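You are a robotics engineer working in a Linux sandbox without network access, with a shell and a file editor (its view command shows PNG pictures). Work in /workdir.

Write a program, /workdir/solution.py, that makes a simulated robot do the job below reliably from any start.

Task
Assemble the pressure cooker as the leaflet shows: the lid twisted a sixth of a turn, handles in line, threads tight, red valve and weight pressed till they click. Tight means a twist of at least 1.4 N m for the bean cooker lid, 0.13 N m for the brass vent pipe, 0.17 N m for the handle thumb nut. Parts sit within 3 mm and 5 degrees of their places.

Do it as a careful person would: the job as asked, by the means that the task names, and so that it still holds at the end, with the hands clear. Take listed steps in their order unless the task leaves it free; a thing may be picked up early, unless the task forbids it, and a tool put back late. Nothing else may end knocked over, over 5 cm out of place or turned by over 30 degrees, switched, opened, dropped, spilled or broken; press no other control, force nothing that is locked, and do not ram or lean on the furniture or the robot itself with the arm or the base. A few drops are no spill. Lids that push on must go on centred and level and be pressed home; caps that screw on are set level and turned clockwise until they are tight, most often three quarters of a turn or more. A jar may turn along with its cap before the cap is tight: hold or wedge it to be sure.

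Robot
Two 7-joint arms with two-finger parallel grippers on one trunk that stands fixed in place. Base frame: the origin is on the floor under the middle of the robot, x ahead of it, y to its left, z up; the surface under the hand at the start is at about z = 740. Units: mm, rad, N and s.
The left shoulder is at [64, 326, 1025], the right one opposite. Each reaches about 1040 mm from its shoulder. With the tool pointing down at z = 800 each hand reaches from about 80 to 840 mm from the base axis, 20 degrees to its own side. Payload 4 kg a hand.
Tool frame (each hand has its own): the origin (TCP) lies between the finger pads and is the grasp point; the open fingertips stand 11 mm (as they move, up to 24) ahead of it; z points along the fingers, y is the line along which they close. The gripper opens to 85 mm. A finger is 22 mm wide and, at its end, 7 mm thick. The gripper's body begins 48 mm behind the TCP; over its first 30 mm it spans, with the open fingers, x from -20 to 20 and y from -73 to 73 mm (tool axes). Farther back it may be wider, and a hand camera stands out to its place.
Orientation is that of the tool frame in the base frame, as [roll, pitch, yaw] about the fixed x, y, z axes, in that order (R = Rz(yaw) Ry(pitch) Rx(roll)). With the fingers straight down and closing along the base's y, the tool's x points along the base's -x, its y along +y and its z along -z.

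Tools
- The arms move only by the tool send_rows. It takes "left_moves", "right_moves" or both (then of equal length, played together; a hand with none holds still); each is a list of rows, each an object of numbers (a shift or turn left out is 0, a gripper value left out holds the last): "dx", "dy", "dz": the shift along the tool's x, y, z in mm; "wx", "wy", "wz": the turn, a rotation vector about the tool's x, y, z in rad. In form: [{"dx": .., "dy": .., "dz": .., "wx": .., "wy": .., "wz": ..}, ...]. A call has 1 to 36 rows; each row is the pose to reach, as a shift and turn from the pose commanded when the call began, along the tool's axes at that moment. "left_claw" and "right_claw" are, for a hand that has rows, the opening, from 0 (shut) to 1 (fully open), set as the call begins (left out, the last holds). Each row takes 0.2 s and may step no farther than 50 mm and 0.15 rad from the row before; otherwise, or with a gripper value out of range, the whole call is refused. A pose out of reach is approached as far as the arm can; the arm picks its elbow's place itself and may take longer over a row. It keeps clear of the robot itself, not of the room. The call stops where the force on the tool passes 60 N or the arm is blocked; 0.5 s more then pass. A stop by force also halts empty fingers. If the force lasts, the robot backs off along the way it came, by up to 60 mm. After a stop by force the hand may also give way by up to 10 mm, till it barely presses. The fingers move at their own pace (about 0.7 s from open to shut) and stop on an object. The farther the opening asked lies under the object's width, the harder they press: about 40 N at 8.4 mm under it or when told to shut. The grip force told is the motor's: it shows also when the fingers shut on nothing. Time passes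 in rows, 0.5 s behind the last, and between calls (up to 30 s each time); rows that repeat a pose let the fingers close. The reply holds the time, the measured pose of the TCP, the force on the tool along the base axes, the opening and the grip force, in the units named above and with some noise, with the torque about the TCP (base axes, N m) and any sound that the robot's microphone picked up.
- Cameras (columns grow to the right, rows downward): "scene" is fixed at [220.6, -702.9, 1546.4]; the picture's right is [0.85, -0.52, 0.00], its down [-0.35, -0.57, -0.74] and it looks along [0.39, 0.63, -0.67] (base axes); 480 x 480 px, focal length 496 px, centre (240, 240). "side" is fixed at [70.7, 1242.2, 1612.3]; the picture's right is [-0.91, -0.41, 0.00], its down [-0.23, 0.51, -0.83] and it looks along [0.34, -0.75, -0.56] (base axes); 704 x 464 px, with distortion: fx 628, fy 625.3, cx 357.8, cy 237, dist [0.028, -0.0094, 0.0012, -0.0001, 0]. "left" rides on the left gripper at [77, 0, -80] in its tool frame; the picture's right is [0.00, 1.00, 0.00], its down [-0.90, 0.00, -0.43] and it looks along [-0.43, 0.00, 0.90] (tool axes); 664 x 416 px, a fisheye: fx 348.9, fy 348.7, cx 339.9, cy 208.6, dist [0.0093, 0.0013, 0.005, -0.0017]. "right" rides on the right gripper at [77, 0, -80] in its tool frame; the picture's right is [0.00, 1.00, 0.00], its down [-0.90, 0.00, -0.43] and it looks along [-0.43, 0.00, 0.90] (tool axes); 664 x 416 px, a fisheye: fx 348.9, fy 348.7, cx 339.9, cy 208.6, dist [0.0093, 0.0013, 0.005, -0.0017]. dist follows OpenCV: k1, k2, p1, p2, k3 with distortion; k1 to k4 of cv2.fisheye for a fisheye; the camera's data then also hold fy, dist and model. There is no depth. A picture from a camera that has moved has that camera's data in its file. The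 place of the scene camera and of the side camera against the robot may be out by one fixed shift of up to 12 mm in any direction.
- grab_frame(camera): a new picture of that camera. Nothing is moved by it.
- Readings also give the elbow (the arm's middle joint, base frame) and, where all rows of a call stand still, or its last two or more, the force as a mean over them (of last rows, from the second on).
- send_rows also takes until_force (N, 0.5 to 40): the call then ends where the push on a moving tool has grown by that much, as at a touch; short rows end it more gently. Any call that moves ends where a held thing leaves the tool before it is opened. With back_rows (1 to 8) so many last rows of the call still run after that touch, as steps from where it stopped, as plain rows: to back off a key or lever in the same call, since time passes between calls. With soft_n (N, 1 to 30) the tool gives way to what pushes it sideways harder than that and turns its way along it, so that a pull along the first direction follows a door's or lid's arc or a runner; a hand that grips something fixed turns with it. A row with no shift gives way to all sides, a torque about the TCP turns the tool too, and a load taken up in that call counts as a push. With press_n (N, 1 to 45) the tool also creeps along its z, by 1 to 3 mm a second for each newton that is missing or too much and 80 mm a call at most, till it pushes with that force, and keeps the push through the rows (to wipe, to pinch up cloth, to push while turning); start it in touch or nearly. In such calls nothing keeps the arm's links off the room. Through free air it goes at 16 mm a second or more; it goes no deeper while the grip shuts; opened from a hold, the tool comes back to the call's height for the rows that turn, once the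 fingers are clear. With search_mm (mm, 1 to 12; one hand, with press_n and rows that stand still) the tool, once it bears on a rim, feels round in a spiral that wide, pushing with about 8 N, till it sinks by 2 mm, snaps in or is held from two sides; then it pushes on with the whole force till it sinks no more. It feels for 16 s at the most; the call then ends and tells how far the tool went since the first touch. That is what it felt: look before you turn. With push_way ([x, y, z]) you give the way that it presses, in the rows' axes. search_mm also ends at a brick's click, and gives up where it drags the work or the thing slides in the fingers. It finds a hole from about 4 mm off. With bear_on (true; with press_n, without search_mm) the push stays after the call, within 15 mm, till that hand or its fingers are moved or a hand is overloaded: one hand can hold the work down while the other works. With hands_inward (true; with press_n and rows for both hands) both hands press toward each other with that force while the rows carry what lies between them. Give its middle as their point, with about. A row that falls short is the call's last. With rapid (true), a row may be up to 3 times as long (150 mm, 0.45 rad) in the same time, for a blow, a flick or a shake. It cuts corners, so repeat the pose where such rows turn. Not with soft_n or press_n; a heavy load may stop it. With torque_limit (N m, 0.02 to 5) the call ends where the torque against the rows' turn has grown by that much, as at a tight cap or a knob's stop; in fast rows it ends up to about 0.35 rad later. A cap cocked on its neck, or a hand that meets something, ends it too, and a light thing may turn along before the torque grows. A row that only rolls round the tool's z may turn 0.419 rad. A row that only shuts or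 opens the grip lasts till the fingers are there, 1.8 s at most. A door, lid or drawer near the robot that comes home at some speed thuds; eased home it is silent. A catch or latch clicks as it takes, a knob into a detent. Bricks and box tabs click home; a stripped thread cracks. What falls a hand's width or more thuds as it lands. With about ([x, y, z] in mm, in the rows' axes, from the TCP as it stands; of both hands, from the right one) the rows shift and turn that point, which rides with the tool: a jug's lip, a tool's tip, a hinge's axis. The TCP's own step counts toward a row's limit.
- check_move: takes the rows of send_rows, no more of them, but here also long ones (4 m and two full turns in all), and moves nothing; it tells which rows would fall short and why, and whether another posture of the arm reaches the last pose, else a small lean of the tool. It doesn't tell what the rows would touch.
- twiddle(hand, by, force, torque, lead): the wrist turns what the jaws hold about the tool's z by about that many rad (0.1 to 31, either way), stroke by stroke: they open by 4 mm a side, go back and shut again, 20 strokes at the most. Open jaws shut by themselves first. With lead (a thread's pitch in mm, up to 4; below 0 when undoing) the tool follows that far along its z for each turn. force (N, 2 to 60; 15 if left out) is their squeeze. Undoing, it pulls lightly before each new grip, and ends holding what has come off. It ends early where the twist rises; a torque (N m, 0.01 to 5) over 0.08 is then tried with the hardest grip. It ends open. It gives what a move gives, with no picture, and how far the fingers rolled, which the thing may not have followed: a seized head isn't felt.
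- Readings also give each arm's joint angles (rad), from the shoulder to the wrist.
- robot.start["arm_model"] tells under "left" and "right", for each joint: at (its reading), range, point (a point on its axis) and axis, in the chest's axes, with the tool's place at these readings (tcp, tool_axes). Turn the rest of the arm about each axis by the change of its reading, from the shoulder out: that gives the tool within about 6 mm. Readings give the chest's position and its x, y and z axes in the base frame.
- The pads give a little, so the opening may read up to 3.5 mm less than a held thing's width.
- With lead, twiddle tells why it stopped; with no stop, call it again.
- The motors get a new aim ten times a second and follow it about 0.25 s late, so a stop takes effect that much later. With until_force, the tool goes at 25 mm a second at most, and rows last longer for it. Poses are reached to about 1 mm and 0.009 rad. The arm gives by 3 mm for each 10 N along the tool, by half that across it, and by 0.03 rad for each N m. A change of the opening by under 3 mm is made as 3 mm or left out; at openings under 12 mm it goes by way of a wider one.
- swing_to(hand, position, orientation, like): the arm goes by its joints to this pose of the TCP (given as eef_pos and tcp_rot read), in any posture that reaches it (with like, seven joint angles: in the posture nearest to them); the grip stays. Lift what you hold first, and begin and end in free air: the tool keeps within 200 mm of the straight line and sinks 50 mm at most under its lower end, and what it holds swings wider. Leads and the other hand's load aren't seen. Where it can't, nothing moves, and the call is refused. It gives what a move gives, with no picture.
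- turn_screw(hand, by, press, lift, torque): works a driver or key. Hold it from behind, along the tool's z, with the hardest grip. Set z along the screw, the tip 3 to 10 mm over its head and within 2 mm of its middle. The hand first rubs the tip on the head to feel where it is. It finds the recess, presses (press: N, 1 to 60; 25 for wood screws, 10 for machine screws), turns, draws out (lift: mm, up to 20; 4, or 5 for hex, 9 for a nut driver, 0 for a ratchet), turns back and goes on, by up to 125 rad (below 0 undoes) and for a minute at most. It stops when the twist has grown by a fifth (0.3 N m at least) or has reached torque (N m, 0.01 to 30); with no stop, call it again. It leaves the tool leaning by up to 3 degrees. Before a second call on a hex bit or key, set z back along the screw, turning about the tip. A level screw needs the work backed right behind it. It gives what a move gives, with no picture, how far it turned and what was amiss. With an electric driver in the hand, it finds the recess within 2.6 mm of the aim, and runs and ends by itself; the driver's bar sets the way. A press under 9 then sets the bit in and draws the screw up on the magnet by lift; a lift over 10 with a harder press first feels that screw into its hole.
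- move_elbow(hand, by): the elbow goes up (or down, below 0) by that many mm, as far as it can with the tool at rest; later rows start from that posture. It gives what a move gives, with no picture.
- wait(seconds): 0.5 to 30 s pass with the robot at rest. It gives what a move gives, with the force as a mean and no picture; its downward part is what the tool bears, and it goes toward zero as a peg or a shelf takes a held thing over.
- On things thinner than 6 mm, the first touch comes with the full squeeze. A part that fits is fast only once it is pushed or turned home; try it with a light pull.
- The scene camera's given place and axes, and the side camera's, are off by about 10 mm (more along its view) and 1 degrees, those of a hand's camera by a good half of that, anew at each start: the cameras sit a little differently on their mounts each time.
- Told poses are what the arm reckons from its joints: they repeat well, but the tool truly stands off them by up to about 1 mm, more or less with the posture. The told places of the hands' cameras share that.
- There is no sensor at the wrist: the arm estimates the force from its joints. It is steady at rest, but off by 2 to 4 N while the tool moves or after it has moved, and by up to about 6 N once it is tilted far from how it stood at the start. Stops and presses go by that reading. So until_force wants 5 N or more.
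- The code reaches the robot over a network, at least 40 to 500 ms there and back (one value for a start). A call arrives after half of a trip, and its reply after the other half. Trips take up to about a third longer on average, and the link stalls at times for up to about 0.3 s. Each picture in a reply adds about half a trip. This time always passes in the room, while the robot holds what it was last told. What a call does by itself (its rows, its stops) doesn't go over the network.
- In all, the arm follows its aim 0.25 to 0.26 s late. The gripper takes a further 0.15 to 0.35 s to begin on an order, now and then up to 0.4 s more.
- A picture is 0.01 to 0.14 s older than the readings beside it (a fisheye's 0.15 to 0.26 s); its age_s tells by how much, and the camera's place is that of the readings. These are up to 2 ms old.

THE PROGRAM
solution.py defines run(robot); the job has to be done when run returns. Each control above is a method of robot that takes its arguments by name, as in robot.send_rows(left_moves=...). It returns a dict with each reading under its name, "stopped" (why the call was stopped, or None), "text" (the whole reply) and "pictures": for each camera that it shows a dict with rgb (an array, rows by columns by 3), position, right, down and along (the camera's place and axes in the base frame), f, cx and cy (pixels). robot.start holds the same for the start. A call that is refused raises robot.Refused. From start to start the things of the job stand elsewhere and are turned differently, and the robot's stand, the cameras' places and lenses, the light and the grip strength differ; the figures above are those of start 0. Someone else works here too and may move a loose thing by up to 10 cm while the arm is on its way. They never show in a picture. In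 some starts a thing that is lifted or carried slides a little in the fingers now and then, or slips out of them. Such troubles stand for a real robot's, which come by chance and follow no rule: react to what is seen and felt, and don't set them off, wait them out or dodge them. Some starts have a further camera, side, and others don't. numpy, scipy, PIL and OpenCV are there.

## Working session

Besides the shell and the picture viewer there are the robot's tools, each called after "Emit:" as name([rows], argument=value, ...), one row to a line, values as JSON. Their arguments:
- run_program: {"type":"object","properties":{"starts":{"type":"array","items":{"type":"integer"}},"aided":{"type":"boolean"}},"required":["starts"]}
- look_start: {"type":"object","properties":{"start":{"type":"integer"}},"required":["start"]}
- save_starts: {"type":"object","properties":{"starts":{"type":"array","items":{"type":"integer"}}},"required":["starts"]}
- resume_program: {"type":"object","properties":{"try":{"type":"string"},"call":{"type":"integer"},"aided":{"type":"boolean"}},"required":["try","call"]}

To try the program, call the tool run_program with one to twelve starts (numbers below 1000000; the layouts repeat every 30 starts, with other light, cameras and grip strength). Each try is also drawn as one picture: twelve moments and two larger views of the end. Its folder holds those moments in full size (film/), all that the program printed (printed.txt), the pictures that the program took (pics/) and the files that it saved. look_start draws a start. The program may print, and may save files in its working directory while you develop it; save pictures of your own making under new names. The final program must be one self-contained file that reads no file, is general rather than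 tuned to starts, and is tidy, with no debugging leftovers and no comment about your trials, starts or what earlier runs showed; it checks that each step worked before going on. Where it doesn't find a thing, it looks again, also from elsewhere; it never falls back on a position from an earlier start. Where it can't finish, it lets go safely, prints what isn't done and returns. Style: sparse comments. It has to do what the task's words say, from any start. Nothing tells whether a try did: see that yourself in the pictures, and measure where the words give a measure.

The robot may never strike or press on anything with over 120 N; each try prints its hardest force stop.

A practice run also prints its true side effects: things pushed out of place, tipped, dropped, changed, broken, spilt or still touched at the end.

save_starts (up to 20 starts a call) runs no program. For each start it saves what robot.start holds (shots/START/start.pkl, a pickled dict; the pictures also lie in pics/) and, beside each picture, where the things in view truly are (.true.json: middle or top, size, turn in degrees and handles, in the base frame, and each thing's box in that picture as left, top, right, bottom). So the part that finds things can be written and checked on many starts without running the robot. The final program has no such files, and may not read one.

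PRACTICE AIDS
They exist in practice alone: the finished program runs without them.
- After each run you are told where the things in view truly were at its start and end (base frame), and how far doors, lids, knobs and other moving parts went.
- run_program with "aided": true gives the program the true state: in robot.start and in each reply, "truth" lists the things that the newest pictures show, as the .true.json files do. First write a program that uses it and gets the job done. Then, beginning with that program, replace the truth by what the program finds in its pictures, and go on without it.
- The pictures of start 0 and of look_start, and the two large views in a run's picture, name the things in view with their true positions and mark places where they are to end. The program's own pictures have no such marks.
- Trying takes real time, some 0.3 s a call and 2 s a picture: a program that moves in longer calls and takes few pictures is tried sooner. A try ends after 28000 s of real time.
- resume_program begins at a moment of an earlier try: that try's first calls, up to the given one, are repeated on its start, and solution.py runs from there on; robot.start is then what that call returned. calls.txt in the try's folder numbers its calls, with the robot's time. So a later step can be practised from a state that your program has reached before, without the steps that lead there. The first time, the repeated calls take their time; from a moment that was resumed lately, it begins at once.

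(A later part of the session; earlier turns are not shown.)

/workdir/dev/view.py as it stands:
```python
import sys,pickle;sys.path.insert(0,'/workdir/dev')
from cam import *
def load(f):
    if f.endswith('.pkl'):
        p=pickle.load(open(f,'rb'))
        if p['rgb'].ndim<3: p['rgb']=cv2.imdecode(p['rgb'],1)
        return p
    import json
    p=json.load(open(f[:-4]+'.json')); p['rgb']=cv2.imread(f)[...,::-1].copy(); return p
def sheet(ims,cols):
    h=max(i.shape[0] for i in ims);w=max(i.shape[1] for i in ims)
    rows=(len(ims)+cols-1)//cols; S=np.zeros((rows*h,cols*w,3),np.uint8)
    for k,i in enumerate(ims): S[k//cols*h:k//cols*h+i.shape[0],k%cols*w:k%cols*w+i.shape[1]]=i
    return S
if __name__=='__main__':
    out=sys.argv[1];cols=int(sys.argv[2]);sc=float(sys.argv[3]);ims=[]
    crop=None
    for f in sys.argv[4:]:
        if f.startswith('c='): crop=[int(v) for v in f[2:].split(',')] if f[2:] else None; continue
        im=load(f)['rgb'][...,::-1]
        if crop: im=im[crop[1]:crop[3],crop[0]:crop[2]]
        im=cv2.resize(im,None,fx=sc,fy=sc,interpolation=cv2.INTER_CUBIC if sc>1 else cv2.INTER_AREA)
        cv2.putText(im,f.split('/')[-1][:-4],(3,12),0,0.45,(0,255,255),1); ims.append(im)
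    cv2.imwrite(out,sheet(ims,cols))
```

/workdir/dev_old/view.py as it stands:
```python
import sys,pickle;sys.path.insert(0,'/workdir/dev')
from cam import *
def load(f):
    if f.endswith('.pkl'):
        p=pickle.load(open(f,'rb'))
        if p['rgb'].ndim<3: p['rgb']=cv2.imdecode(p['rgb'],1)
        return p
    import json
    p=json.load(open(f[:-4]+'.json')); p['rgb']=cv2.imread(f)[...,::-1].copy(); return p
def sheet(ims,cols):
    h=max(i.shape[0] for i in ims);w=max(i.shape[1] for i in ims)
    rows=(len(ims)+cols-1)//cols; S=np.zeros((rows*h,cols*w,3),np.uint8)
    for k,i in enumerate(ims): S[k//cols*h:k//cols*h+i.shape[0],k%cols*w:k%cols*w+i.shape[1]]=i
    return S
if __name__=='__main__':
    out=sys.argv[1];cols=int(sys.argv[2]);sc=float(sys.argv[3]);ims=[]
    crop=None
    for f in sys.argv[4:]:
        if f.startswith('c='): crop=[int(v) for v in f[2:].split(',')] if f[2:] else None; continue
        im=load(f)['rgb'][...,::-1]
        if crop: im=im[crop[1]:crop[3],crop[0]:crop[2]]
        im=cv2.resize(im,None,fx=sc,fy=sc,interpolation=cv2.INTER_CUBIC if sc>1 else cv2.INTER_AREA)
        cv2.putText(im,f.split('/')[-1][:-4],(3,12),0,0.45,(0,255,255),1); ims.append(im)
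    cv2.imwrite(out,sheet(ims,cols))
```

Emit:
run_program(starts=[14,15,16,17,18,19,20,21,22,23,24,25], aided=true)

```text
start 14: the program ran to its end; ended at 2009 s after 735 calls; force stops 0; side effects: none; picture: runs/049_start14/film.png
truly, at the start (base frame, mm): bean cooker pot middle [721.0, 109.0, 801.0], turned -83.0 degrees; cooker sealing ring middle [812.0, -334.0, 745.0], turned -70.0 degrees; cooker lid handle middle [535.0, 220.0, 749.0], turned -99.0 degrees; valve washer middle [550.0, -84.0, 759.0], turned -90.0 degrees; bean cooker lid middle [758.0, 506.0, 773.0], turned -178.0 degrees; handle thumb nut middle [516.0, -20.0, 756.0], turned -65.0 degrees; red safety valve middle [634.0, -149.0, 750.0], turned -122.0 degrees; brass vent pipe middle [511.0, 59.0, 749.0], turned -10.0 degrees; valve weight middle [567.0, -249.0, 766.0], turned -59.0 degrees; valve board middle [550.0, -139.0, 753.0], turned -90.0 degrees
truly, at the end (base frame, mm): bean cooker pot middle [600.0, 44.0, 801.0], turned -104.0 degrees; cooker sealing ring middle [618.0, 113.0, 862.0], turned -22.0 degrees; cooker lid handle middle [581.0, -34.0, 900.0], turned -104.0 degrees; valve washer middle [555.0, -375.0, 741.0], turned -20.0 degrees; bean cooker lid middle [610.0, 85.0, 888.0], turned -104.0 degrees; handle thumb nut middle [599.0, 41.0, 915.0], turned -81.0 degrees; red safety valve middle [631.0, 167.0, 897.0], turned -90.0 degrees; brass vent pipe middle [555.0, 413.0, 749.0], turned -90.0 degrees; valve weight middle [567.0, -248.0, 766.0], turned -59.0 degrees
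#161 the jaws missed the ring.
#330 the handle is not held as it was taken.
#549 there is no free place for the washer.
#574 there is no free place for the washer.
#599 there is no free place for the washer.
#624 there is no free place for the washer.
#649 there is no free place for the washer.
#674 there is no free place for the washer.
#699 there is no free place for the washer.
#724 there is no free place for the washer.
#735 Not done: the washer, the pipe, the weight, taking the hands away.
cpu 122 lid 0/-0/0 han 1/0 nut 1/1 val 1/0 was 492/-157 pip 306/-168 wei 365/-164

start 15: the program ran to its end; ended at 1588 s after 612 calls; force stops 0; side effects: none; picture: runs/049_start15/film.png
truly, at the start (base frame, mm): bean cooker pot middle [626.0, 9.0, 801.0], turned -93.0 degrees; cooker sealing ring middle [678.0, -291.0, 745.0], turned -88.0 degrees; cooker lid handle middle [441.0, 235.0, 749.0], turned -95.0 degrees; valve washer middle [465.0, -145.0, 759.0], turned -90.0 degrees; bean cooker lid middle [635.0, 408.0, 773.0], turned 114.0 degrees; handle thumb nut middle [545.0, -277.0, 746.0], turned 148.0 degrees; red safety valve middle [402.0, -333.0, 750.0], turned 75.0 degrees; brass vent pipe middle [409.0, -9.0, 749.0], turned 41.0 degrees; valve weight middle [522.0, -389.0, 755.0], turned -30.0 degrees; valve board middle [465.0, -200.0, 753.0], turned -90.0 degrees
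truly, at the end (base frame, mm): bean cooker pot middle [556.0, -15.0, 801.0], turned -91.0 degrees; cooker sealing ring middle [558.0, 57.0, 862.0], turned -57.0 degrees; cooker lid handle middle [554.0, -96.0, 900.0], turned -91.0 degrees; valve washer middle [557.0, 57.0, 899.0], turned 150.0 degrees; bean cooker lid middle [557.0, 27.0, 888.0], turned -91.0 degrees; handle thumb nut middle [556.0, -19.0, 915.0], turned 171.0 degrees; red safety valve middle [559.0, 111.0, 897.0], turned 119.0 degrees; brass vent pipe middle [557.0, 56.0, 918.0], turned -46.0 degrees; valve weight middle [557.0, 56.0, 930.0], turned 13.0 degrees; valve board middle [465.0, -200.0, 753.0], turned -90.0 degrees
#612 The cooker is assembled.
cpu 105 lid 1/-0/0 han 1/0 nut 0/1 val 1/0 was 1/1 pip 1/1 wei 1/0

start 16: the program ran to its end; ended at 1640 s after 668 calls; force stops 0; side effects: none; picture: runs/049_start16/film.png
truly, at the start (base frame, mm): bean cooker pot middle [650.0, -32.0, 801.0], turned -90.0 degrees; cooker sealing ring middle [775.0, -358.0, 745.0], turned 168.0 degrees; cooker lid handle middle [540.0, 302.0, 749.0], turned 130.0 degrees; valve washer middle [509.0, -211.0, 759.0], turned -88.0 degrees; bean cooker lid middle [789.0, 418.0, 773.0], turned 12.0 degrees; handle thumb nut middle [723.0, -267.0, 752.0], turned -113.0 degrees; red safety valve middle [603.0, 182.0, 750.0], turned 132.0 degrees; brass vent pipe middle [717.0, -363.0, 749.0], turned 108.0 degrees; valve weight middle [602.0, -240.0, 756.0], turned -74.0 degrees; valve board middle [511.0, -266.0, 753.0], turned -88.0 degrees
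truly, at the end (base frame, mm): bean cooker pot middle [495.0, -45.0, 801.0], turned -121.0 degrees; cooker sealing ring middle [532.0, 16.0, 862.0], turned -144.0 degrees; cooker lid handle middle [453.0, -114.0, 900.0], turned -121.0 degrees; valve washer middle [531.0, 16.0, 899.0], turned -108.0 degrees; bean cooker lid middle [517.0, -9.0, 888.0], turned -121.0 degrees; handle thumb nut middle [493.0, -48.0, 915.0], turned -22.0 degrees; red safety valve middle [560.0, 63.0, 897.0], turned 44.0 degrees; brass vent pipe middle [532.0, 16.0, 918.0], turned 36.0 degrees; valve weight middle [532.0, 16.0, 930.0], turned -48.0 degrees; valve board middle [511.0, -266.0, 753.0], turned -88.0 degrees
#248 the left arm row 4 (left hand): the held thing left the tool.
#668 The cooker is assembled.
cpu 112 lid 0/-0/0 han 1/0 nut 1/1 val 0/0 was 1/1 pip 0/1 wei 0/0

start 17: the program ran to its end; ended at 1700 s after 676 calls; force stops 0; side effects: none; picture: runs/049_start17/film.png
truly, at the start (base frame, mm): bean cooker pot middle [652.0, 58.0, 801.0], turned -87.0 degrees; cooker sealing ring middle [821.0, -324.0, 745.0], turned 71.0 degrees; cooker lid handle middle [484.0, 283.0, 749.0], turned 177.0 degrees; valve washer middle [441.0, -105.0, 759.0], turned -87.0 degrees; bean cooker lid middle [665.0, 472.0, 773.0], turned 20.0 degrees; handle thumb nut middle [505.0, 104.0, 746.0], turned -111.0 degrees; red safety valve middle [431.0, 137.0, 750.0], turned 49.0 degrees; brass vent pipe middle [434.0, -256.0, 759.0], turned 179.0 degrees; valve weight middle [532.0, -223.0, 756.0], turned -25.0 degrees; valve board middle [444.0, -160.0, 753.0], turned -87.0 degrees
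truly, at the end (base frame, mm): bean cooker pot middle [594.0, -2.0, 801.0], turned -87.0 degrees; cooker sealing ring middle [590.0, 68.0, 862.0], turned 101.0 degrees; cooker lid handle middle [599.0, -82.0, 900.0], turned -87.0 degrees; valve washer middle [590.0, 69.0, 899.0], turned -78.0 degrees; bean cooker lid middle [592.0, 40.0, 888.0], turned -86.0 degrees; handle thumb nut middle [595.0, -6.0, 915.0], turned 146.0 degrees; red safety valve middle [586.0, 124.0, 897.0], turned -161.0 degrees; brass vent pipe middle [590.0, 69.0, 918.0], turned -80.0 degrees; valve weight middle [590.0, 69.0, 930.0], turned 100.0 degrees
#272 the left arm row 16 (left hand): the held thing left the tool.
#676 The cooker is assembled.
cpu 135 lid 1/-0/1 han 0/0 nut 0/1 val 0/0 was 0/1 pip 0/1 wei 0/0

start 18: the program ran to its end; ended at 2044 s after 744 calls; force stops 0; side effects: none; picture: runs/049_start18/film.png
truly, at the start (base frame, mm): bean cooker pot middle [693.0, -136.0, 801.0], turned -84.0 degrees; cooker sealing ring middle [814.0, -526.0, 745.0], turned 16.0 degrees; cooker lid handle middle [523.0, 132.0, 749.0], turned -103.0 degrees; valve washer middle [495.0, -267.0, 759.0], turned -88.0 degrees; bean cooker lid middle [722.0, 290.0, 773.0], turned 6.0 degrees; handle thumb nut middle [495.0, -57.0, 746.0], turned -32.0 degrees; red safety valve middle [570.0, -380.0, 750.0], turned -22.0 degrees; brass vent pipe middle [452.0, -298.0, 752.0], turned 176.0 degrees; valve weight middle [779.0, -555.0, 756.0], turned 146.0 degrees; valve board middle [497.0, -322.0, 753.0], turned -88.0 degrees
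truly, at the end (base frame, mm): bean cooker pot middle [585.0, -55.0, 801.0], turned -82.0 degrees; cooker sealing ring middle [575.0, 15.0, 862.0], turned 72.0 degrees; cooker lid handle middle [598.0, -134.0, 900.0], turned -81.0 degrees; valve washer middle [575.0, 16.0, 899.0], turned -121.0 degrees; bean cooker lid middle [579.0, -13.0, 888.0], turned -81.0 degrees; handle thumb nut middle [586.0, -59.0, 915.0], turned -55.0 degrees; red safety valve middle [567.0, 70.0, 897.0], turned 25.0 degrees; brass vent pipe middle [575.0, 16.0, 918.0], turned 153.0 degrees; valve weight middle [575.0, 16.0, 930.0], turned -160.0 degrees; valve board middle [497.0, -322.0, 753.0], turned -88.0 degrees
#362 the handle did not go on.
#744 The cooker is assembled.
cpu 109 lid 1/-0/1 han 0/0 nut 1/1 val 1/0 was 1/1 pip 1/1 wei 1/0

start 19: the program ran to its end; ended at 1802 s after 722 calls; force stops 0; side effects: none; picture: runs/049_start19/film.png
truly, at the start (base frame, mm): bean cooker pot middle [707.0, 14.0, 801.0], turned -97.0 degrees; cooker sealing ring middle [719.0, -416.0, 745.0], turned -174.0 degrees; cooker lid handle middle [488.0, 107.0, 749.0], turned -85.0 degrees; valve washer middle [514.0, -121.0, 759.0], turned -92.0 degrees; bean cooker lid middle [692.0, 422.0, 773.0], turned 130.0 degrees; handle thumb nut middle [798.0, -255.0, 746.0], turned -38.0 degrees; red safety valve middle [492.0, -181.0, 760.0], turned -72.0 degrees; brass vent pipe middle [760.0, -301.0, 749.0], turned 69.0 degrees; valve weight middle [459.0, -95.0, 756.0], turned -172.0 degrees; valve board middle [513.0, -176.0, 753.0], turned -92.0 degrees
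truly, at the end (base frame, mm): bean cooker pot middle [587.0, 5.0, 801.0], turned -64.0 degrees; cooker sealing ring middle [555.0, 68.0, 862.0], turned -131.0 degrees; cooker lid handle middle [624.0, -65.0, 900.0], turned -62.0 degrees; valve washer middle [556.0, 69.0, 899.0], turned -54.0 degrees; bean cooker lid middle [569.0, 43.0, 888.0], turned -63.0 degrees; handle thumb nut middle [589.0, 2.0, 915.0], turned -21.0 degrees; red safety valve middle [531.0, 118.0, 897.0], turned -48.0 degrees; brass vent pipe middle [556.0, 69.0, 918.0], turned 62.0 degrees; valve weight middle [556.0, 69.0, 930.0], turned -123.0 degrees; valve board middle [513.0, -176.0, 753.0], turned -92.0 degrees
#221 the left arm fell short.
#722 The cooker is assembled.
cpu 117 lid 0/-0/1 han 2/0 nut 1/1 val 0/0 was 0/1 pip 0/1 wei 0/0

start 20: the program ran to its end; ended at 855 s after 356 calls; force stops 0; side effects: none; picture: runs/049_start20/film.png
truly, at the start (base frame, mm): bean cooker pot middle [652.0, -18.0, 801.0], turned -89.0 degrees; cooker sealing ring middle [654.0, -430.0, 745.0], turned -95.0 degrees; cooker lid handle middle [472.0, 19.0, 749.0], turned -74.0 degrees; valve washer middle [453.0, -290.0, 759.0], turned -95.0 degrees; bean cooker lid middle [658.0, 378.0, 773.0], turned 58.0 degrees; handle thumb nut middle [712.0, -355.0, 756.0], turned 32.0 degrees; red safety valve middle [444.0, -122.0, 750.0], turned 83.0 degrees; brass vent pipe middle [450.0, -413.0, 759.0], turned -87.0 degrees; valve weight middle [540.0, -372.0, 756.0], turned -82.0 degrees; valve board middle [448.0, -345.0, 753.0], turned -95.0 degrees
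truly, at the end (base frame, mm): bean cooker pot middle [584.0, -39.0, 801.0], turned -86.0 degrees; cooker sealing ring middle [580.0, 32.0, 862.0], turned -48.0 degrees; cooker lid handle middle [435.0, 14.0, 749.0], turned -90.0 degrees; valve washer middle [453.0, -290.0, 759.0], turned -95.0 degrees; bean cooker lid middle [582.0, 3.0, 888.0], turned -86.0 degrees; handle thumb nut middle [495.0, -585.0, 746.0], turned 38.0 degrees; red safety valve middle [444.0, -122.0, 750.0], turned 83.0 degrees; brass vent pipe middle [450.0, -413.0, 759.0], turned -87.0 degrees; valve weight middle [540.0, -372.0, 756.0], turned -82.0 degrees; valve board middle [448.0, -345.0, 753.0], turned -95.0 degrees
#250 no grip on the handle was found.
#265 no grip on the handle was found.
#279 no grip on the handle was found.
#293 no grip on the handle was found.
#307 no grip on the handle was found.
#321 no grip on the handle was found.
#335 no grip on the handle was found.
#349 no grip on the handle was found.
#356 Not done: the handle, the nut, the valve, the washer, the pipe, the weight, taking the hands away.
cpu 165 lid 1/-0/0 han 201/-151 nut 550/-168 val 247/-146 was 346/-139 pip 464/-158 wei 406/-174

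start 21: the program ran to its end; ended at 1612 s after 580 calls; force stops 0; side effects: none; picture: runs/049_start21/film.png
truly, at the start (base frame, mm): bean cooker pot middle [638.0, -69.0, 801.0], turned -78.0 degrees; cooker sealing ring middle [700.0, -444.0, 745.0], turned 39.0 degrees; cooker lid handle middle [436.0, 142.0, 749.0], turned -88.0 degrees; valve washer middle [445.0, -286.0, 759.0], turned -85.0 degrees; bean cooker lid middle [617.0, 315.0, 773.0], turned 102.0 degrees; handle thumb nut middle [570.0, -342.0, 746.0], turned -37.0 degrees; red safety valve middle [619.0, -306.0, 750.0], turned -86.0 degrees; brass vent pipe middle [473.0, -490.0, 749.0], turned 175.0 degrees; valve weight middle [411.0, -27.0, 756.0], turned -64.0 degrees; valve board middle [450.0, -341.0, 753.0], turned -85.0 degrees
truly, at the end (base frame, mm): bean cooker pot middle [599.0, -39.0, 801.0], turned -77.0 degrees; cooker sealing ring middle [582.0, 30.0, 862.0], turned 81.0 degrees; cooker lid handle middle [618.0, -116.0, 900.0], turned -76.0 degrees; valve washer middle [583.0, 30.0, 899.0], turned -84.0 degrees; bean cooker lid middle [589.0, 2.0, 888.0], turned -77.0 degrees; handle thumb nut middle [600.0, -43.0, 915.0], turned -7.0 degrees; red safety valve middle [570.0, 84.0, 897.0], turned -54.0 degrees; brass vent pipe middle [582.0, 30.0, 918.0], turned 116.0 degrees; valve weight middle [582.0, 30.0, 930.0], turned -98.0 degrees; valve board middle [450.0, -341.0, 753.0], turned -85.0 degrees
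#580 The cooker is assembled.
cpu 102 lid 1/-0/0 han 1/0 nut 1/1 val 0/0 was 1/1 pip 1/1 wei 1/0

start 22: the program ran to its end; ended at 1902 s after 721 calls; force stops 0; side effects: none; picture: runs/049_start22/film.png
truly, at the start (base frame, mm): bean cooker pot middle [650.0, -82.0, 801.0], turned -90.0 degrees; cooker sealing ring middle [755.0, -422.0, 745.0], turned -104.0 degrees; cooker lid handle middle [480.0, 121.0, 749.0], turned -81.0 degrees; valve washer middle [513.0, -209.0, 759.0], turned -90.0 degrees; bean cooker lid middle [714.0, 279.0, 773.0], turned -66.0 degrees; handle thumb nut middle [596.0, -512.0, 746.0], turned 0.0 degrees; red safety valve middle [510.0, -44.0, 750.0], turned -72.0 degrees; brass vent pipe middle [777.0, -186.0, 749.0], turned 5.0 degrees; valve weight middle [745.0, -267.0, 756.0], turned 110.0 degrees; valve board middle [513.0, -264.0, 753.0], turned -90.0 degrees
truly, at the end (base frame, mm): bean cooker pot middle [601.0, -25.0, 801.0], turned -72.0 degrees; cooker sealing ring middle [578.0, 42.0, 862.0], turned -58.0 degrees; cooker lid handle middle [625.0, -101.0, 900.0], turned -72.0 degrees; valve washer middle [579.0, 43.0, 899.0], turned -86.0 degrees; bean cooker lid middle [588.0, 15.0, 888.0], turned -73.0 degrees; handle thumb nut middle [601.0, -28.0, 915.0], turned 72.0 degrees; red safety valve middle [563.0, 96.0, 897.0], turned 151.0 degrees; brass vent pipe middle [579.0, 43.0, 918.0], turned -50.0 degrees; valve weight middle [579.0, 43.0, 930.0], turned 95.0 degrees; valve board middle [513.0, -264.0, 753.0], turned -90.0 degrees
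#491 the right arm row 5 (right hand): the held thing left the tool.
#721 The cooker is assembled.
cpu 136 lid 1/-0/-1 han 1/0 nut 1/1 val 1/0 was 1/1 pip 1/1 wei 1/0

start 23: the program ran to its end; ended at 1831 s after 650 calls; force stops 0; side effects: none; picture: runs/049_start23/film.png
truly, at the start (base frame, mm): bean cooker pot middle [696.0, 11.0, 801.0], turned -92.0 degrees; cooker sealing ring middle [673.0, -378.0, 745.0], turned 98.0 degrees; cooker lid handle middle [516.0, 131.0, 749.0], turned -97.0 degrees; valve washer middle [504.0, -92.0, 759.0], turned -91.0 degrees; bean cooker lid middle [711.0, 362.0, 773.0], turned 177.0 degrees; handle thumb nut middle [606.0, -209.0, 746.0], turned 16.0 degrees; red safety valve middle [444.0, 157.0, 750.0], turned -37.0 degrees; brass vent pipe middle [637.0, -391.0, 749.0], turned 49.0 degrees; valve weight middle [483.0, -307.0, 756.0], turned -79.0 degrees; valve board middle [503.0, -147.0, 753.0], turned -91.0 degrees
truly, at the end (base frame, mm): bean cooker pot middle [563.0, 56.0, 801.0], turned -73.0 degrees; cooker sealing ring middle [541.0, 125.0, 862.0], turned 144.0 degrees; cooker lid handle middle [586.0, -20.0, 900.0], turned -73.0 degrees; valve washer middle [542.0, 124.0, 899.0], turned -15.0 degrees; bean cooker lid middle [551.0, 96.0, 888.0], turned -73.0 degrees; handle thumb nut middle [564.0, 53.0, 915.0], turned 37.0 degrees; red safety valve middle [526.0, 177.0, 897.0], turned -18.0 degrees; brass vent pipe middle [542.0, 124.0, 918.0], turned 28.0 degrees; valve weight middle [542.0, 124.0, 930.0], turned -124.0 degrees
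#232 the left arm fell short.
#650 The cooker is assembled.
cpu 113 lid 1/-0/0 han 1/0 nut 1/1 val 1/0 was 1/1 pip 1/1 wei 1/0

start 24: the program ran to its end; ended at 1769 s after 661 calls; force stops 0; side effects: none; picture: runs/049_start24/film.png
truly, at the start (base frame, mm): bean cooker pot middle [650.0, -132.0, 801.0], turned -90.0 degrees; cooker sealing ring middle [702.0, -467.0, 745.0], turned 7.0 degrees; cooker lid handle middle [479.0, 52.0, 749.0], turned -95.0 degrees; valve washer middle [491.0, -281.0, 759.0], turned -88.0 degrees; bean cooker lid middle [667.0, 218.0, 773.0], turned -103.0 degrees; handle thumb nut middle [838.0, -358.0, 746.0], turned 133.0 degrees; red safety valve middle [668.0, -416.0, 750.0], turned 25.0 degrees; brass vent pipe middle [639.0, -512.0, 750.0], turned 43.0 degrees; valve weight middle [628.0, -356.0, 756.0], turned -43.0 degrees; valve board middle [493.0, -336.0, 753.0], turned -88.0 degrees
truly, at the end (base frame, mm): bean cooker pot middle [563.0, -73.0, 801.0], turned -71.0 degrees; cooker sealing ring middle [539.0, -6.0, 862.0], turned 42.0 degrees; cooker lid handle middle [586.0, -149.0, 900.0], turned -72.0 degrees; valve washer middle [540.0, -5.0, 899.0], turned -79.0 degrees; bean cooker lid middle [549.0, -33.0, 888.0], turned -72.0 degrees; handle thumb nut middle [563.0, -77.0, 915.0], turned 172.0 degrees; red safety valve middle [523.0, 47.0, 897.0], turned 62.0 degrees; brass vent pipe middle [540.0, -5.0, 918.0], turned -62.0 degrees; valve weight middle [540.0, -5.0, 930.0], turned -4.0 degrees; valve board middle [493.0, -336.0, 753.0], turned -88.0 degrees
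#218 the left arm fell short.
#661 The cooker is assembled.
cpu 107 lid 0/-0/-1 han 1/0 nut 0/1 val 0/0 was 0/1 pip 0/1 wei 0/0

start 25: the program ran to its end; ended at 1421 s after 534 calls; force stops 0; side effects: none; picture: runs/049_start25/film.png
truly, at the start (base frame, mm): bean cooker pot middle [657.0, 59.0, 801.0], turned -108.0 degrees; cooker sealing ring middle [678.0, -289.0, 745.0], turned -79.0 degrees; cooker lid handle middle [427.0, 217.0, 749.0], turned -89.0 degrees; valve washer middle [442.0, -134.0, 759.0], turned -85.0 degrees; bean cooker lid middle [632.0, 469.0, 773.0], turned 116.0 degrees; handle thumb nut middle [535.0, -283.0, 746.0], turned -129.0 degrees; red safety valve middle [735.0, -272.0, 750.0], turned -173.0 degrees; brass vent pipe middle [759.0, -201.0, 749.0], turned 28.0 degrees; valve weight middle [629.0, -312.0, 756.0], turned -76.0 degrees; valve board middle [447.0, -189.0, 753.0], turned -85.0 degrees
truly, at the end (base frame, mm): bean cooker pot middle [554.0, -8.0, 801.0], turned -92.0 degrees; cooker sealing ring middle [557.0, 65.0, 862.0], turned -50.0 degrees; cooker lid handle middle [552.0, -88.0, 900.0], turned -92.0 degrees; valve washer middle [557.0, 64.0, 899.0], turned -82.0 degrees; bean cooker lid middle [555.0, 35.0, 888.0], turned -92.0 degrees; handle thumb nut middle [554.0, -11.0, 915.0], turned -107.0 degrees; red safety valve middle [558.0, 119.0, 897.0], turned -128.0 degrees; brass vent pipe middle [556.0, 64.0, 918.0], turned 56.0 degrees; valve weight middle [556.0, 64.0, 930.0], turned -29.0 degrees; valve board middle [447.0, -189.0, 753.0], turned -85.0 degrees
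#534 The cooker is assembled.
cpu 95 lid 1/-0/0 han 1/0 nut 1/1 val 0/0 was 1/1 pip 0/1 wei 0/0
```

```bash
cd /workdir; S=1 W=190 dev/L 049 14 60 165 | grep -v "^   [a-z]*: "; echo; S=1 W=190 dev/L 049 14 315 345; echo; S=1 W=190 dev/L 049 14 525 556
```

```text
   examine pipe: [493.3  62.2 749. ] yaw 50.3 tilt 89.8 err [-0.7  1.9  0. ] [#61 t166.1]
   grip pipe left [500.2  60.9 767.4] yaw -10.1 tilt 180.0 w19 o35 final False gap 21.6 held [-6.9  0.  18.3] yaw -33.4 tilt 90.3 [#67 t182.6]
== put left [#68 t185.0]
== shift washer [#74 t200.2]
   examine washer: [549.5 -84.1 758.3] yaw 22.2 tilt 0.0 err [-0.5 -0.1  0.6] [#83 t223.6]
   grip washer right [549.5 -84.1 784.5] yaw -22.8 tilt 180.0 w22.4 o38.4 final False gap 21.2 held [-0.2  0.  19.2] yaw -44.9 tilt 179.9 [#90 t239.2]
== put right [#91 t241.6]
== shift nut [#97 t256.7]
   examine nut: [515.8 -20.1 750.1] yaw 52.6 tilt 0.0 err [-0.2 -0.1 -0. ] [#104 t283.6]
   grip nut right [511.9 -23.1 776. ] yaw 37.6 tilt 180.0 w24.4 o40.4 final False gap 24.4 held [ 4.8  0.  26.3] yaw -15.0 tilt 179.9 [#110 t303.4]
== put right [#111 t305.8]
   examine pot: [712.5 180.2 739.9] yaw -82.9 tilt 0.0 err [0.2 0.2 0.4] 0.1 [#127 t345.6]
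   grip pot left [637.5 123.5 853.3] yaw -52.9 tilt 180.0 w15 o31 final False gap 15.2 held [  1.  -94.  114.7] yaw 30.2 tilt 179.2 [#134 t362.5]
   examine pot: [635.  102.7 740. ] yaw -113.8 tilt 0.5 err [0.9 0.4 0.5] 0.2 [#146 t394.0]
   plan_pot [635.  102.7 740. ] yaw -113.8 tilt 0.0 []
== seal  [#146 t394.0]
   examine ring: [ 811.9 -333.5  740. ] yaw -0.0 tilt 0.0 err [-0.1  0.5 -0. ] 70.0 [#154 t418.8]
Setback: the jaws missed the ring.
== recover  [#161 t437.3]

   examine lid: NONE leads ['[633.9 104.  855.3] yaw -112.6 tilt 0.0', '[616.3 114.  855.4] yaw -107.3 tilt 0.0'] guess [626.7 107.9 855.5] yaw -112.0 tilt 0.0 true c[610.0, 85.0, 888.0] s[2
   examine lid: NONE leads ['[616.5 114.3 854.8] yaw -103.6 tilt 0.0'] guess [633.9 104.  855.3] yaw -112.6 tilt 0.0 true c[610.0, 85.0, 888.0] s[272.0, 214.0, 66.0] yaw -104.0 [#321 t815.7]
   examine lid: [616.3 114.  855.2] yaw -103.5 tilt 0.0 err [-0.7  0.9  0.2] 0.5 [#327 t831.7]
Setback: the handle is not held as it was taken.
== recover  [#330 t842.3]
== put left [#332 t847.3]
== mount handle [#342 t872.3]
   miss handle inf -151.0
   miss handle inf -151.0
== insert handle [#342 t872.3]

   examine lid: [617.1 113.2 855.8] yaw -103.6 tilt 0.0 err [0.1 0.1 0.8] 0.4 [#532 t1520.3]
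   miss valve 0.5 0.2
   miss valve 0.5 0.2
   miss valve 0.5 0.2
   miss valve 0.5 0.2
== mount washer [#532 t1520.3]
   miss washer 492.1 -153.5
   miss washer 492.1 -153.5
== insert washer [#532 t1520.3]
   examine washer: [ 555.1 -375.   739.7] yaw 51.1 tilt 0.0 err [0.1 0.  0.1] [#541 t1548.0]
   grip washer right [ 555.1 -375.   765.9] yaw -8.9 tilt 180.0 w22.4 o38.4 final False gap 22.4 held [ 0.  0. 24.] yaw -60.0 tilt 179.9 [#548 t1565.0]
== put right [#549 t1567.4]
Setback: there is no free place for the washer.
== recover  [#549 t1567.4]
== put right [#552 t1574.3]
```

```bash
cd /workdir; S=1 W=190 dev/L 049 20 40 105 ; S=1 W=190 dev/L 049 20 235 252; echo; W=150 dev/L 049 19 214 222; W=150 dev/L 049 24 213 219;  echo; S=1 W=190 dev/L 049 18 255 400
```

```text
   examine ring: [ 654.  -430.1  740.1] yaw 0.0 tilt 0.0 err [-0.  -0.1  0.1] 95.0 [#46 t94.1]
   examine pipe: [ 449.3 -395.1  759.6] yaw -131.7 tilt 89.7 err [-0.4  0.   0.6] [#52 t116.7]
   examine nut: [ 712.1 -355.   750. ] yaw -0.5 tilt 0.0 err [ 0.1  0.  -0.1] [#58 t132.4]
   pot: [651.4  54.  739.9] yaw -89.2 tilt 0.0 err [0.6 0.5 0.4] -0.2
   lid: [643.1 353.5 740.6] yaw 58.2 tilt 0.0 err [0.5 0.1 0.6] 0.2
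   ring: [ 654.  -430.1  740.1] yaw 0.0 tilt 0.0 err [-0.  -0.1  0.1] 95.0
   board: [ 448.  -345.3  740.3] yaw -95.3 tilt 0.0 err [-0.  -0.3  0.3] -0.3
   handle: [450.4  92.5 740.3] yaw -73.7 tilt 0.0 err [-0.5 -0.   0.3] 0.3
   weight: [ 539.7 -372.3  740.8] yaw 41.3 tilt 0.0 err [-0.3 -0.3  0.8]
   valve: [ 444.  -122.3  740.9] yaw 19.0 tilt 0.0 err [ 0.  -0.3  1. ]
   pipe: [ 449.3 -395.1  759.6] yaw -131.7 tilt 89.7 err [-0.4  0.   0.6]
   washer: [ 453.1 -289.9  759.4] yaw 102.8 tilt 0.0 err [0.1 0.1 1.8]
   nut: [ 712.1 -355.   750. ] yaw -0.5 tilt 0.0 err [ 0.1  0.  -0.1]
== place_pot  [#58 t132.4]
   plan_pot [586.4  28.  740. ] yaw -89.2 tilt 0.0 ['handle']
== shift handle [#58 t132.4]
   examine handle: [450.9  92.6 740.4] yaw -73.9 tilt 0.0 err [-0.   0.   0.4] 0.1 [#67 t155.4]
   grip handle left [457.8  68.5 763.9] yaw -73.9 tilt 180.0 w29.8 o45.8 final False gap 29.9 held [-25.6   0.   23.5] yaw -0.3 tilt 179.9 [#74 t169.8]
== put left [#75 t171.9]
   examine pot: [651.4  54.1 740.6] yaw -89.4 tilt 0.0 err [0.6 0.6 1.1] -0.4 [#87 t195.2]
   grip pot left [560.9  28.8 854. ] yaw -74.4 tilt 180.0 w15 o31 final False gap 15.1 held [ -1.  -94.  114.6] yaw 14.4 tilt 179.4 [#94 t209.8]
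   examine pot: [587.1  31.1 740.4] yaw -88.1 tilt 0.2 err [0.6 0.7 0.9] -0.1 [#104 t230.2]
   plan_pot [587.1  31.1 740. ] yaw -88.1 tilt 0.0 ['handle']
== seal  [#104 t230.2]
== shift nut [#104 t230.2]
   examine lid: [579.8  32.1 856. ] yaw -86.4 tilt 0.0 err [-0.2  0.2  1. ] -0.4 [#244 t523.6]
   closed 0.2 pot err [1.1 0.4 0.5] -0.6
== mount handle [#244 t523.6]
   miss handle inf -151.8
   miss handle inf -151.8
== insert handle [#244 t523.6]
   examine handle: [435.9  91.2 740.3] yaw -90.3 tilt 0.0 err [0.9 0.7 0.3] -0.3 [#250 t544.1]
Setback: no grip on the handle was found.
== recover  [#250 t544.1]

  #214 473.2 send l  p[599.0,5.4,908.3] F[11.2,0.4,6.5] M[0.47,0.36,0.88] g23.2/43.8 
  #215 475.1 send l  p[597.3,6.1,908.4] F[13.7,1.1,3.0] M[0.17,0.06,1.14] g23.9/43.6 
  #216 477.0 send l  p[595.6,6.3,908.3] F[16.1,0.8,2.4] M[0.16,0.07,1.53] g25.2/43.6 
  #217 478.2 send l {'claw': 0.68} p[585.2,1.3,904.6] F[-1.1,0.2,0.8] M[-0.01,-0.04,-0.06] g58.4/0.2 
  #218 479.3 send l  p[585.3,1.5,904.4] F[-1.2,0.3,0.8] M[-0.03,-0.05,-0.06] g58.4/0.1 
  #219 480.6 send r {'claw': 0.61} p[659.9,-131.0,843.8] F[3.5,-0.9,-1.9] M[0.17,0.46,0.17] g52.8/0.0 
  #220 481.6 send r  p[659.8,-131.0,843.9] F[3.5,-0.9,-1.9] M[0.16,0.46,0.17] g52.8/0.0 
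  #221 483.9 send l  p[585.8,1.1,963.6] F[-1.2,-0.3,1.2] M[0.07,0.1,-0.14] g58.4/0.2 
Setback: the left arm fell short.
== recover  [#221 t483.9]
  #222 485.0 send l  p[585.8,1.1,963.4] F[-1.2,-0.5,1.1] M[0.1,0.12,-0.14] g58.4/0.0 
  #213 479.9 send l  p[567.9,-74.5,908.6] F[18.2,-2.8,3.4] M[0.31,0.36,1.34] g26.8/30.7 
  #214 481.2 send l {'claw': 0.68} p[556.1,-78.2,903.7] F[0.1,-0.5,0.7] M[0.12,0.11,0.1] g58.0/0.1 
  #215 482.4 send l  p[556.2,-78.2,903.7] F[0.0,-0.5,0.7] M[0.13,0.08,0.1] g58.0/0.0 
  #216 483.9 send r {'claw': 0.61} p[616.0,-220.7,844.2] F[-0.1,0.8,-0.2] M[0.07,0.0,0.19] g52.8/0.1 
  #217 485.1 send r  p[616.0,-220.8,844.2] F[0.0,1.0,-0.5] M[0.06,0.01,0.2] g52.8/0.0 
  #218 487.5 send l  p[556.3,-78.7,963.6] F[-0.7,-0.8,0.1] M[0.18,-0.13,-0.02] g58.0/0.0 
Setback: the left arm fell short.
== recover  [#218 t487.5]
  #219 488.6 send l  p[556.3,-78.7,963.5] F[-0.8,-0.9,0.1] M[0.19,-0.13,-0.02] g58.0/0.0 

   examine handle: [486.8 306.  740.1] yaw -60.1 tilt 0.0 err [0.1 0.7 0.1] -0.1 [#255 t636.3]
   grip handle left [501.8 280.  766.3] yaw -60.1 tilt 180.0 w29.8 o45.8 final True gap 30.0 held [-30.    0.   26.1] yaw -0.0 tilt 179.9 [#261 t649.3]
   examine lid: [573.9  15.2 856. ] yaw -81.0 tilt 0.0 err [0.5 0.6 1. ] 0.0 [#269 t668.5]
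   load [-30.1  -0.   25.7] yaw 0.1 tilt 179.5 err [  8.6 -53.7   0.9] -0.0 [#272 t676.7]
Setback: the handle did not go on.
== recover  [#362 t827.8]
== put left [#364 t832.1]
== mount handle [#373 t854.2]
   miss handle inf -151.7
   miss handle inf -151.7
== insert handle [#373 t854.2]
   examine handle: NONE leads ['[423.2 210.7 740.1] yaw -0.1 tilt 0.0'] guess [478.5 210.1 740. ] yaw -0.1 tilt 0.1 true c[501.0, 210.0, 749.0] s[187.0, 30.0, 18.0] yaw 0.0 [#380 t871.4]
   examine handle: [424.  210.5 740.6] yaw -0.1 tilt 0.0 err [-0.5  0.5  0.6] -0.1 [#386 t885.1]
   grip handle left [454.  210.5 766.8] yaw -0.1 tilt 180.0 w29.8 o45.8 final True gap 30.0 held [-29.6   0.   26.1] yaw 0.1 tilt 179.8 [#392 t900.1]
   examine lid: [574.   15.  856.2] yaw -81.0 tilt 0.0 err [0.6 0.4 1.2] 0.0 [#399 t917.5]
```

```bash
cd /workdir; export OMP_NUM_THREADS=1; W=140 dev/L 049 14 155 162 | cut -c1-150; S=1 W=170 dev/L 049 14 40 58 | grep plan_pot; S=1 W=170 dev/L 049 14 262 314; W=130 dev/L 049 14 298 309;  python3 dev/view.py /tmp/a.png 3 0.75 runs/049_start18/v0255.pkl runs/049_start18/v0257.pkl runs/049_start18/v0272.pkl runs/049_start14/v0156.pkl runs/049_start14/v0330.pkl runs/049_start14/v0532.pkl
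```

```text
  #155 425.6 send r {'claw': 0.31} p[745.6,-297.9,831.7] F[1.6,0.3,0.0] M[0.05,0.43,0.09] g25.6/0.1 
  #156 428.2 send r {'claw': 0.31} p[731.1,-286.7,812.2] F[0.5,0.7,0.5] M[-0.01,0.1,0.11] g25.6/0.0 
  #157 look right
  #158 430.8 send r  p[730.9,-286.6,791.9] F[1.7,0.2,0.9] M[-0.05,0.31,0.09] g25.6/0.0 
  #159 433.6 send r {'until_force': 9} p[732.5,-287.7,773.3] F[-0.2,-0.6,8.4] M[-0.07,0.38,0.17] g26.0/1.1 
  #160 435.8 send r {'claw': 0.0} p[731.4,-284.9,773.5] F[-1.9,1.4,9.2] M[0.16,0.33,-0.01] g0.0/29.5 
  #161 437.3 send r  p[731.4,-284.9,773.5] F[-1.9,1.5,9.1] M[0.15,0.33,-0.01] g0.0/29.4 
Setback: the jaws missed the ring.
== recover  [#161 t437.3]
  #162 438.7 send l  p[429.5,460.1,1080.1] F[1.3,0.4,-1.4] M[-0.21,0.29,-0.11] g85.2/0.1 
   plan_pot [635.6 101.5 740. ] yaw -113.0 tilt 0.0 ['pipe', 'washer', 'nut']
   examine lid: [626.7 107.9 855.5] yaw -112.0 tilt 0.0 err [-0.2 -0.   0.5] 0.0 [#296 t752.0]
   closed -0.3 pot err [0.1 0.9 0.3] 0.3
== mount handle [#296 t752.0]
   miss handle inf -151.3
   miss handle inf -151.3
== insert handle [#296 t752.0]
   examine handle: [546.2 295.9 739.5] yaw -98.5 tilt 0.0 err [-0.8  0.4 -0.5] 0.5 [#302 t767.8]
   grip handle left [542.6 272.2 766.5] yaw -98.5 tilt 160.0 w29.8 o45.8 final True gap 30.0 held [-31.5   0.   17.3] yaw -0.1 tilt 160.0 [#308 t780.8]
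  #298 look left
  #299 762.6 send l {'claw': 1.0} p[515.4,224.4,902.8] F[1.1,0.0,-0.1] M[-0.1,0.23,-0.25] g85.2/0.1 
  #300 look left
  #301 767.8 send l {'claw': 1.0} p[514.6,224.9,902.6] F[0.9,0.3,0.9] M[-0.2,0.19,-0.14] g85.2/0.1 
  #302 look left
   examine handle: [546.2 295.9 739.5] yaw -98.5 tilt 0.0 err [-0.8  0.4 -0.5] 0.5 [#302 t767.8]
  #303 772.3 send l {'claw': 0.54} p[541.9,272.3,811.3] F[0.9,-1.0,-1.5] M[-0.04,0.24,-0.02] g46.4/0.0 
  #304 look left
  #305 774.9 send l  p[543.1,271.8,791.9] F[0.1,0.1,0.5] M[-0.24,0.09,0.09] g46.4/0.1 
  #306 777.6 send l {'until_force': 9} p[542.8,272.5,766.6] F[1.1,-0.3,-0.9] M[-0.2,0.19,-0.13] g46.4/0.0 
  #307 779.4 send l {'claw': 0.0} p[542.9,272.6,766.8] F[1.6,-0.4,-0.6] M[-0.22,0.25,-0.12] g30.0/39.3 
  #308 780.8 send l  p[542.9,272.6,766.8] F[1.5,-0.6,-0.6] M[-0.12,0.23,-0.12] g30.0/38.6 
   grip handle left [542.6 272.2 766.5] yaw -98.5 tilt 160.0 w29.8 o45.8 final True gap 30.0 held [-31.5   0.   17.3] yaw -0.1 til
  #309 783.2 send l  p[542.4,273.0,811.9] F[-0.3,-0.6,-3.3] M[-0.07,0.01,-0.11] g30.0/38.8 Traceback (most recent call last):
  File "/workdir/dev/view.py", line 20, in <module>
    im=load(f)['rgb'][...,::-1]
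       ~~~~^^^
  File "/workdir/dev/view.py", line 5, in load
    p=pickle.load(open(f,'rb'))
                  ~~~~^^^^^^^^
FileNotFoundError: [Errno 2] No such file or directory: 'runs/049_start14/v0156.pkl'
```

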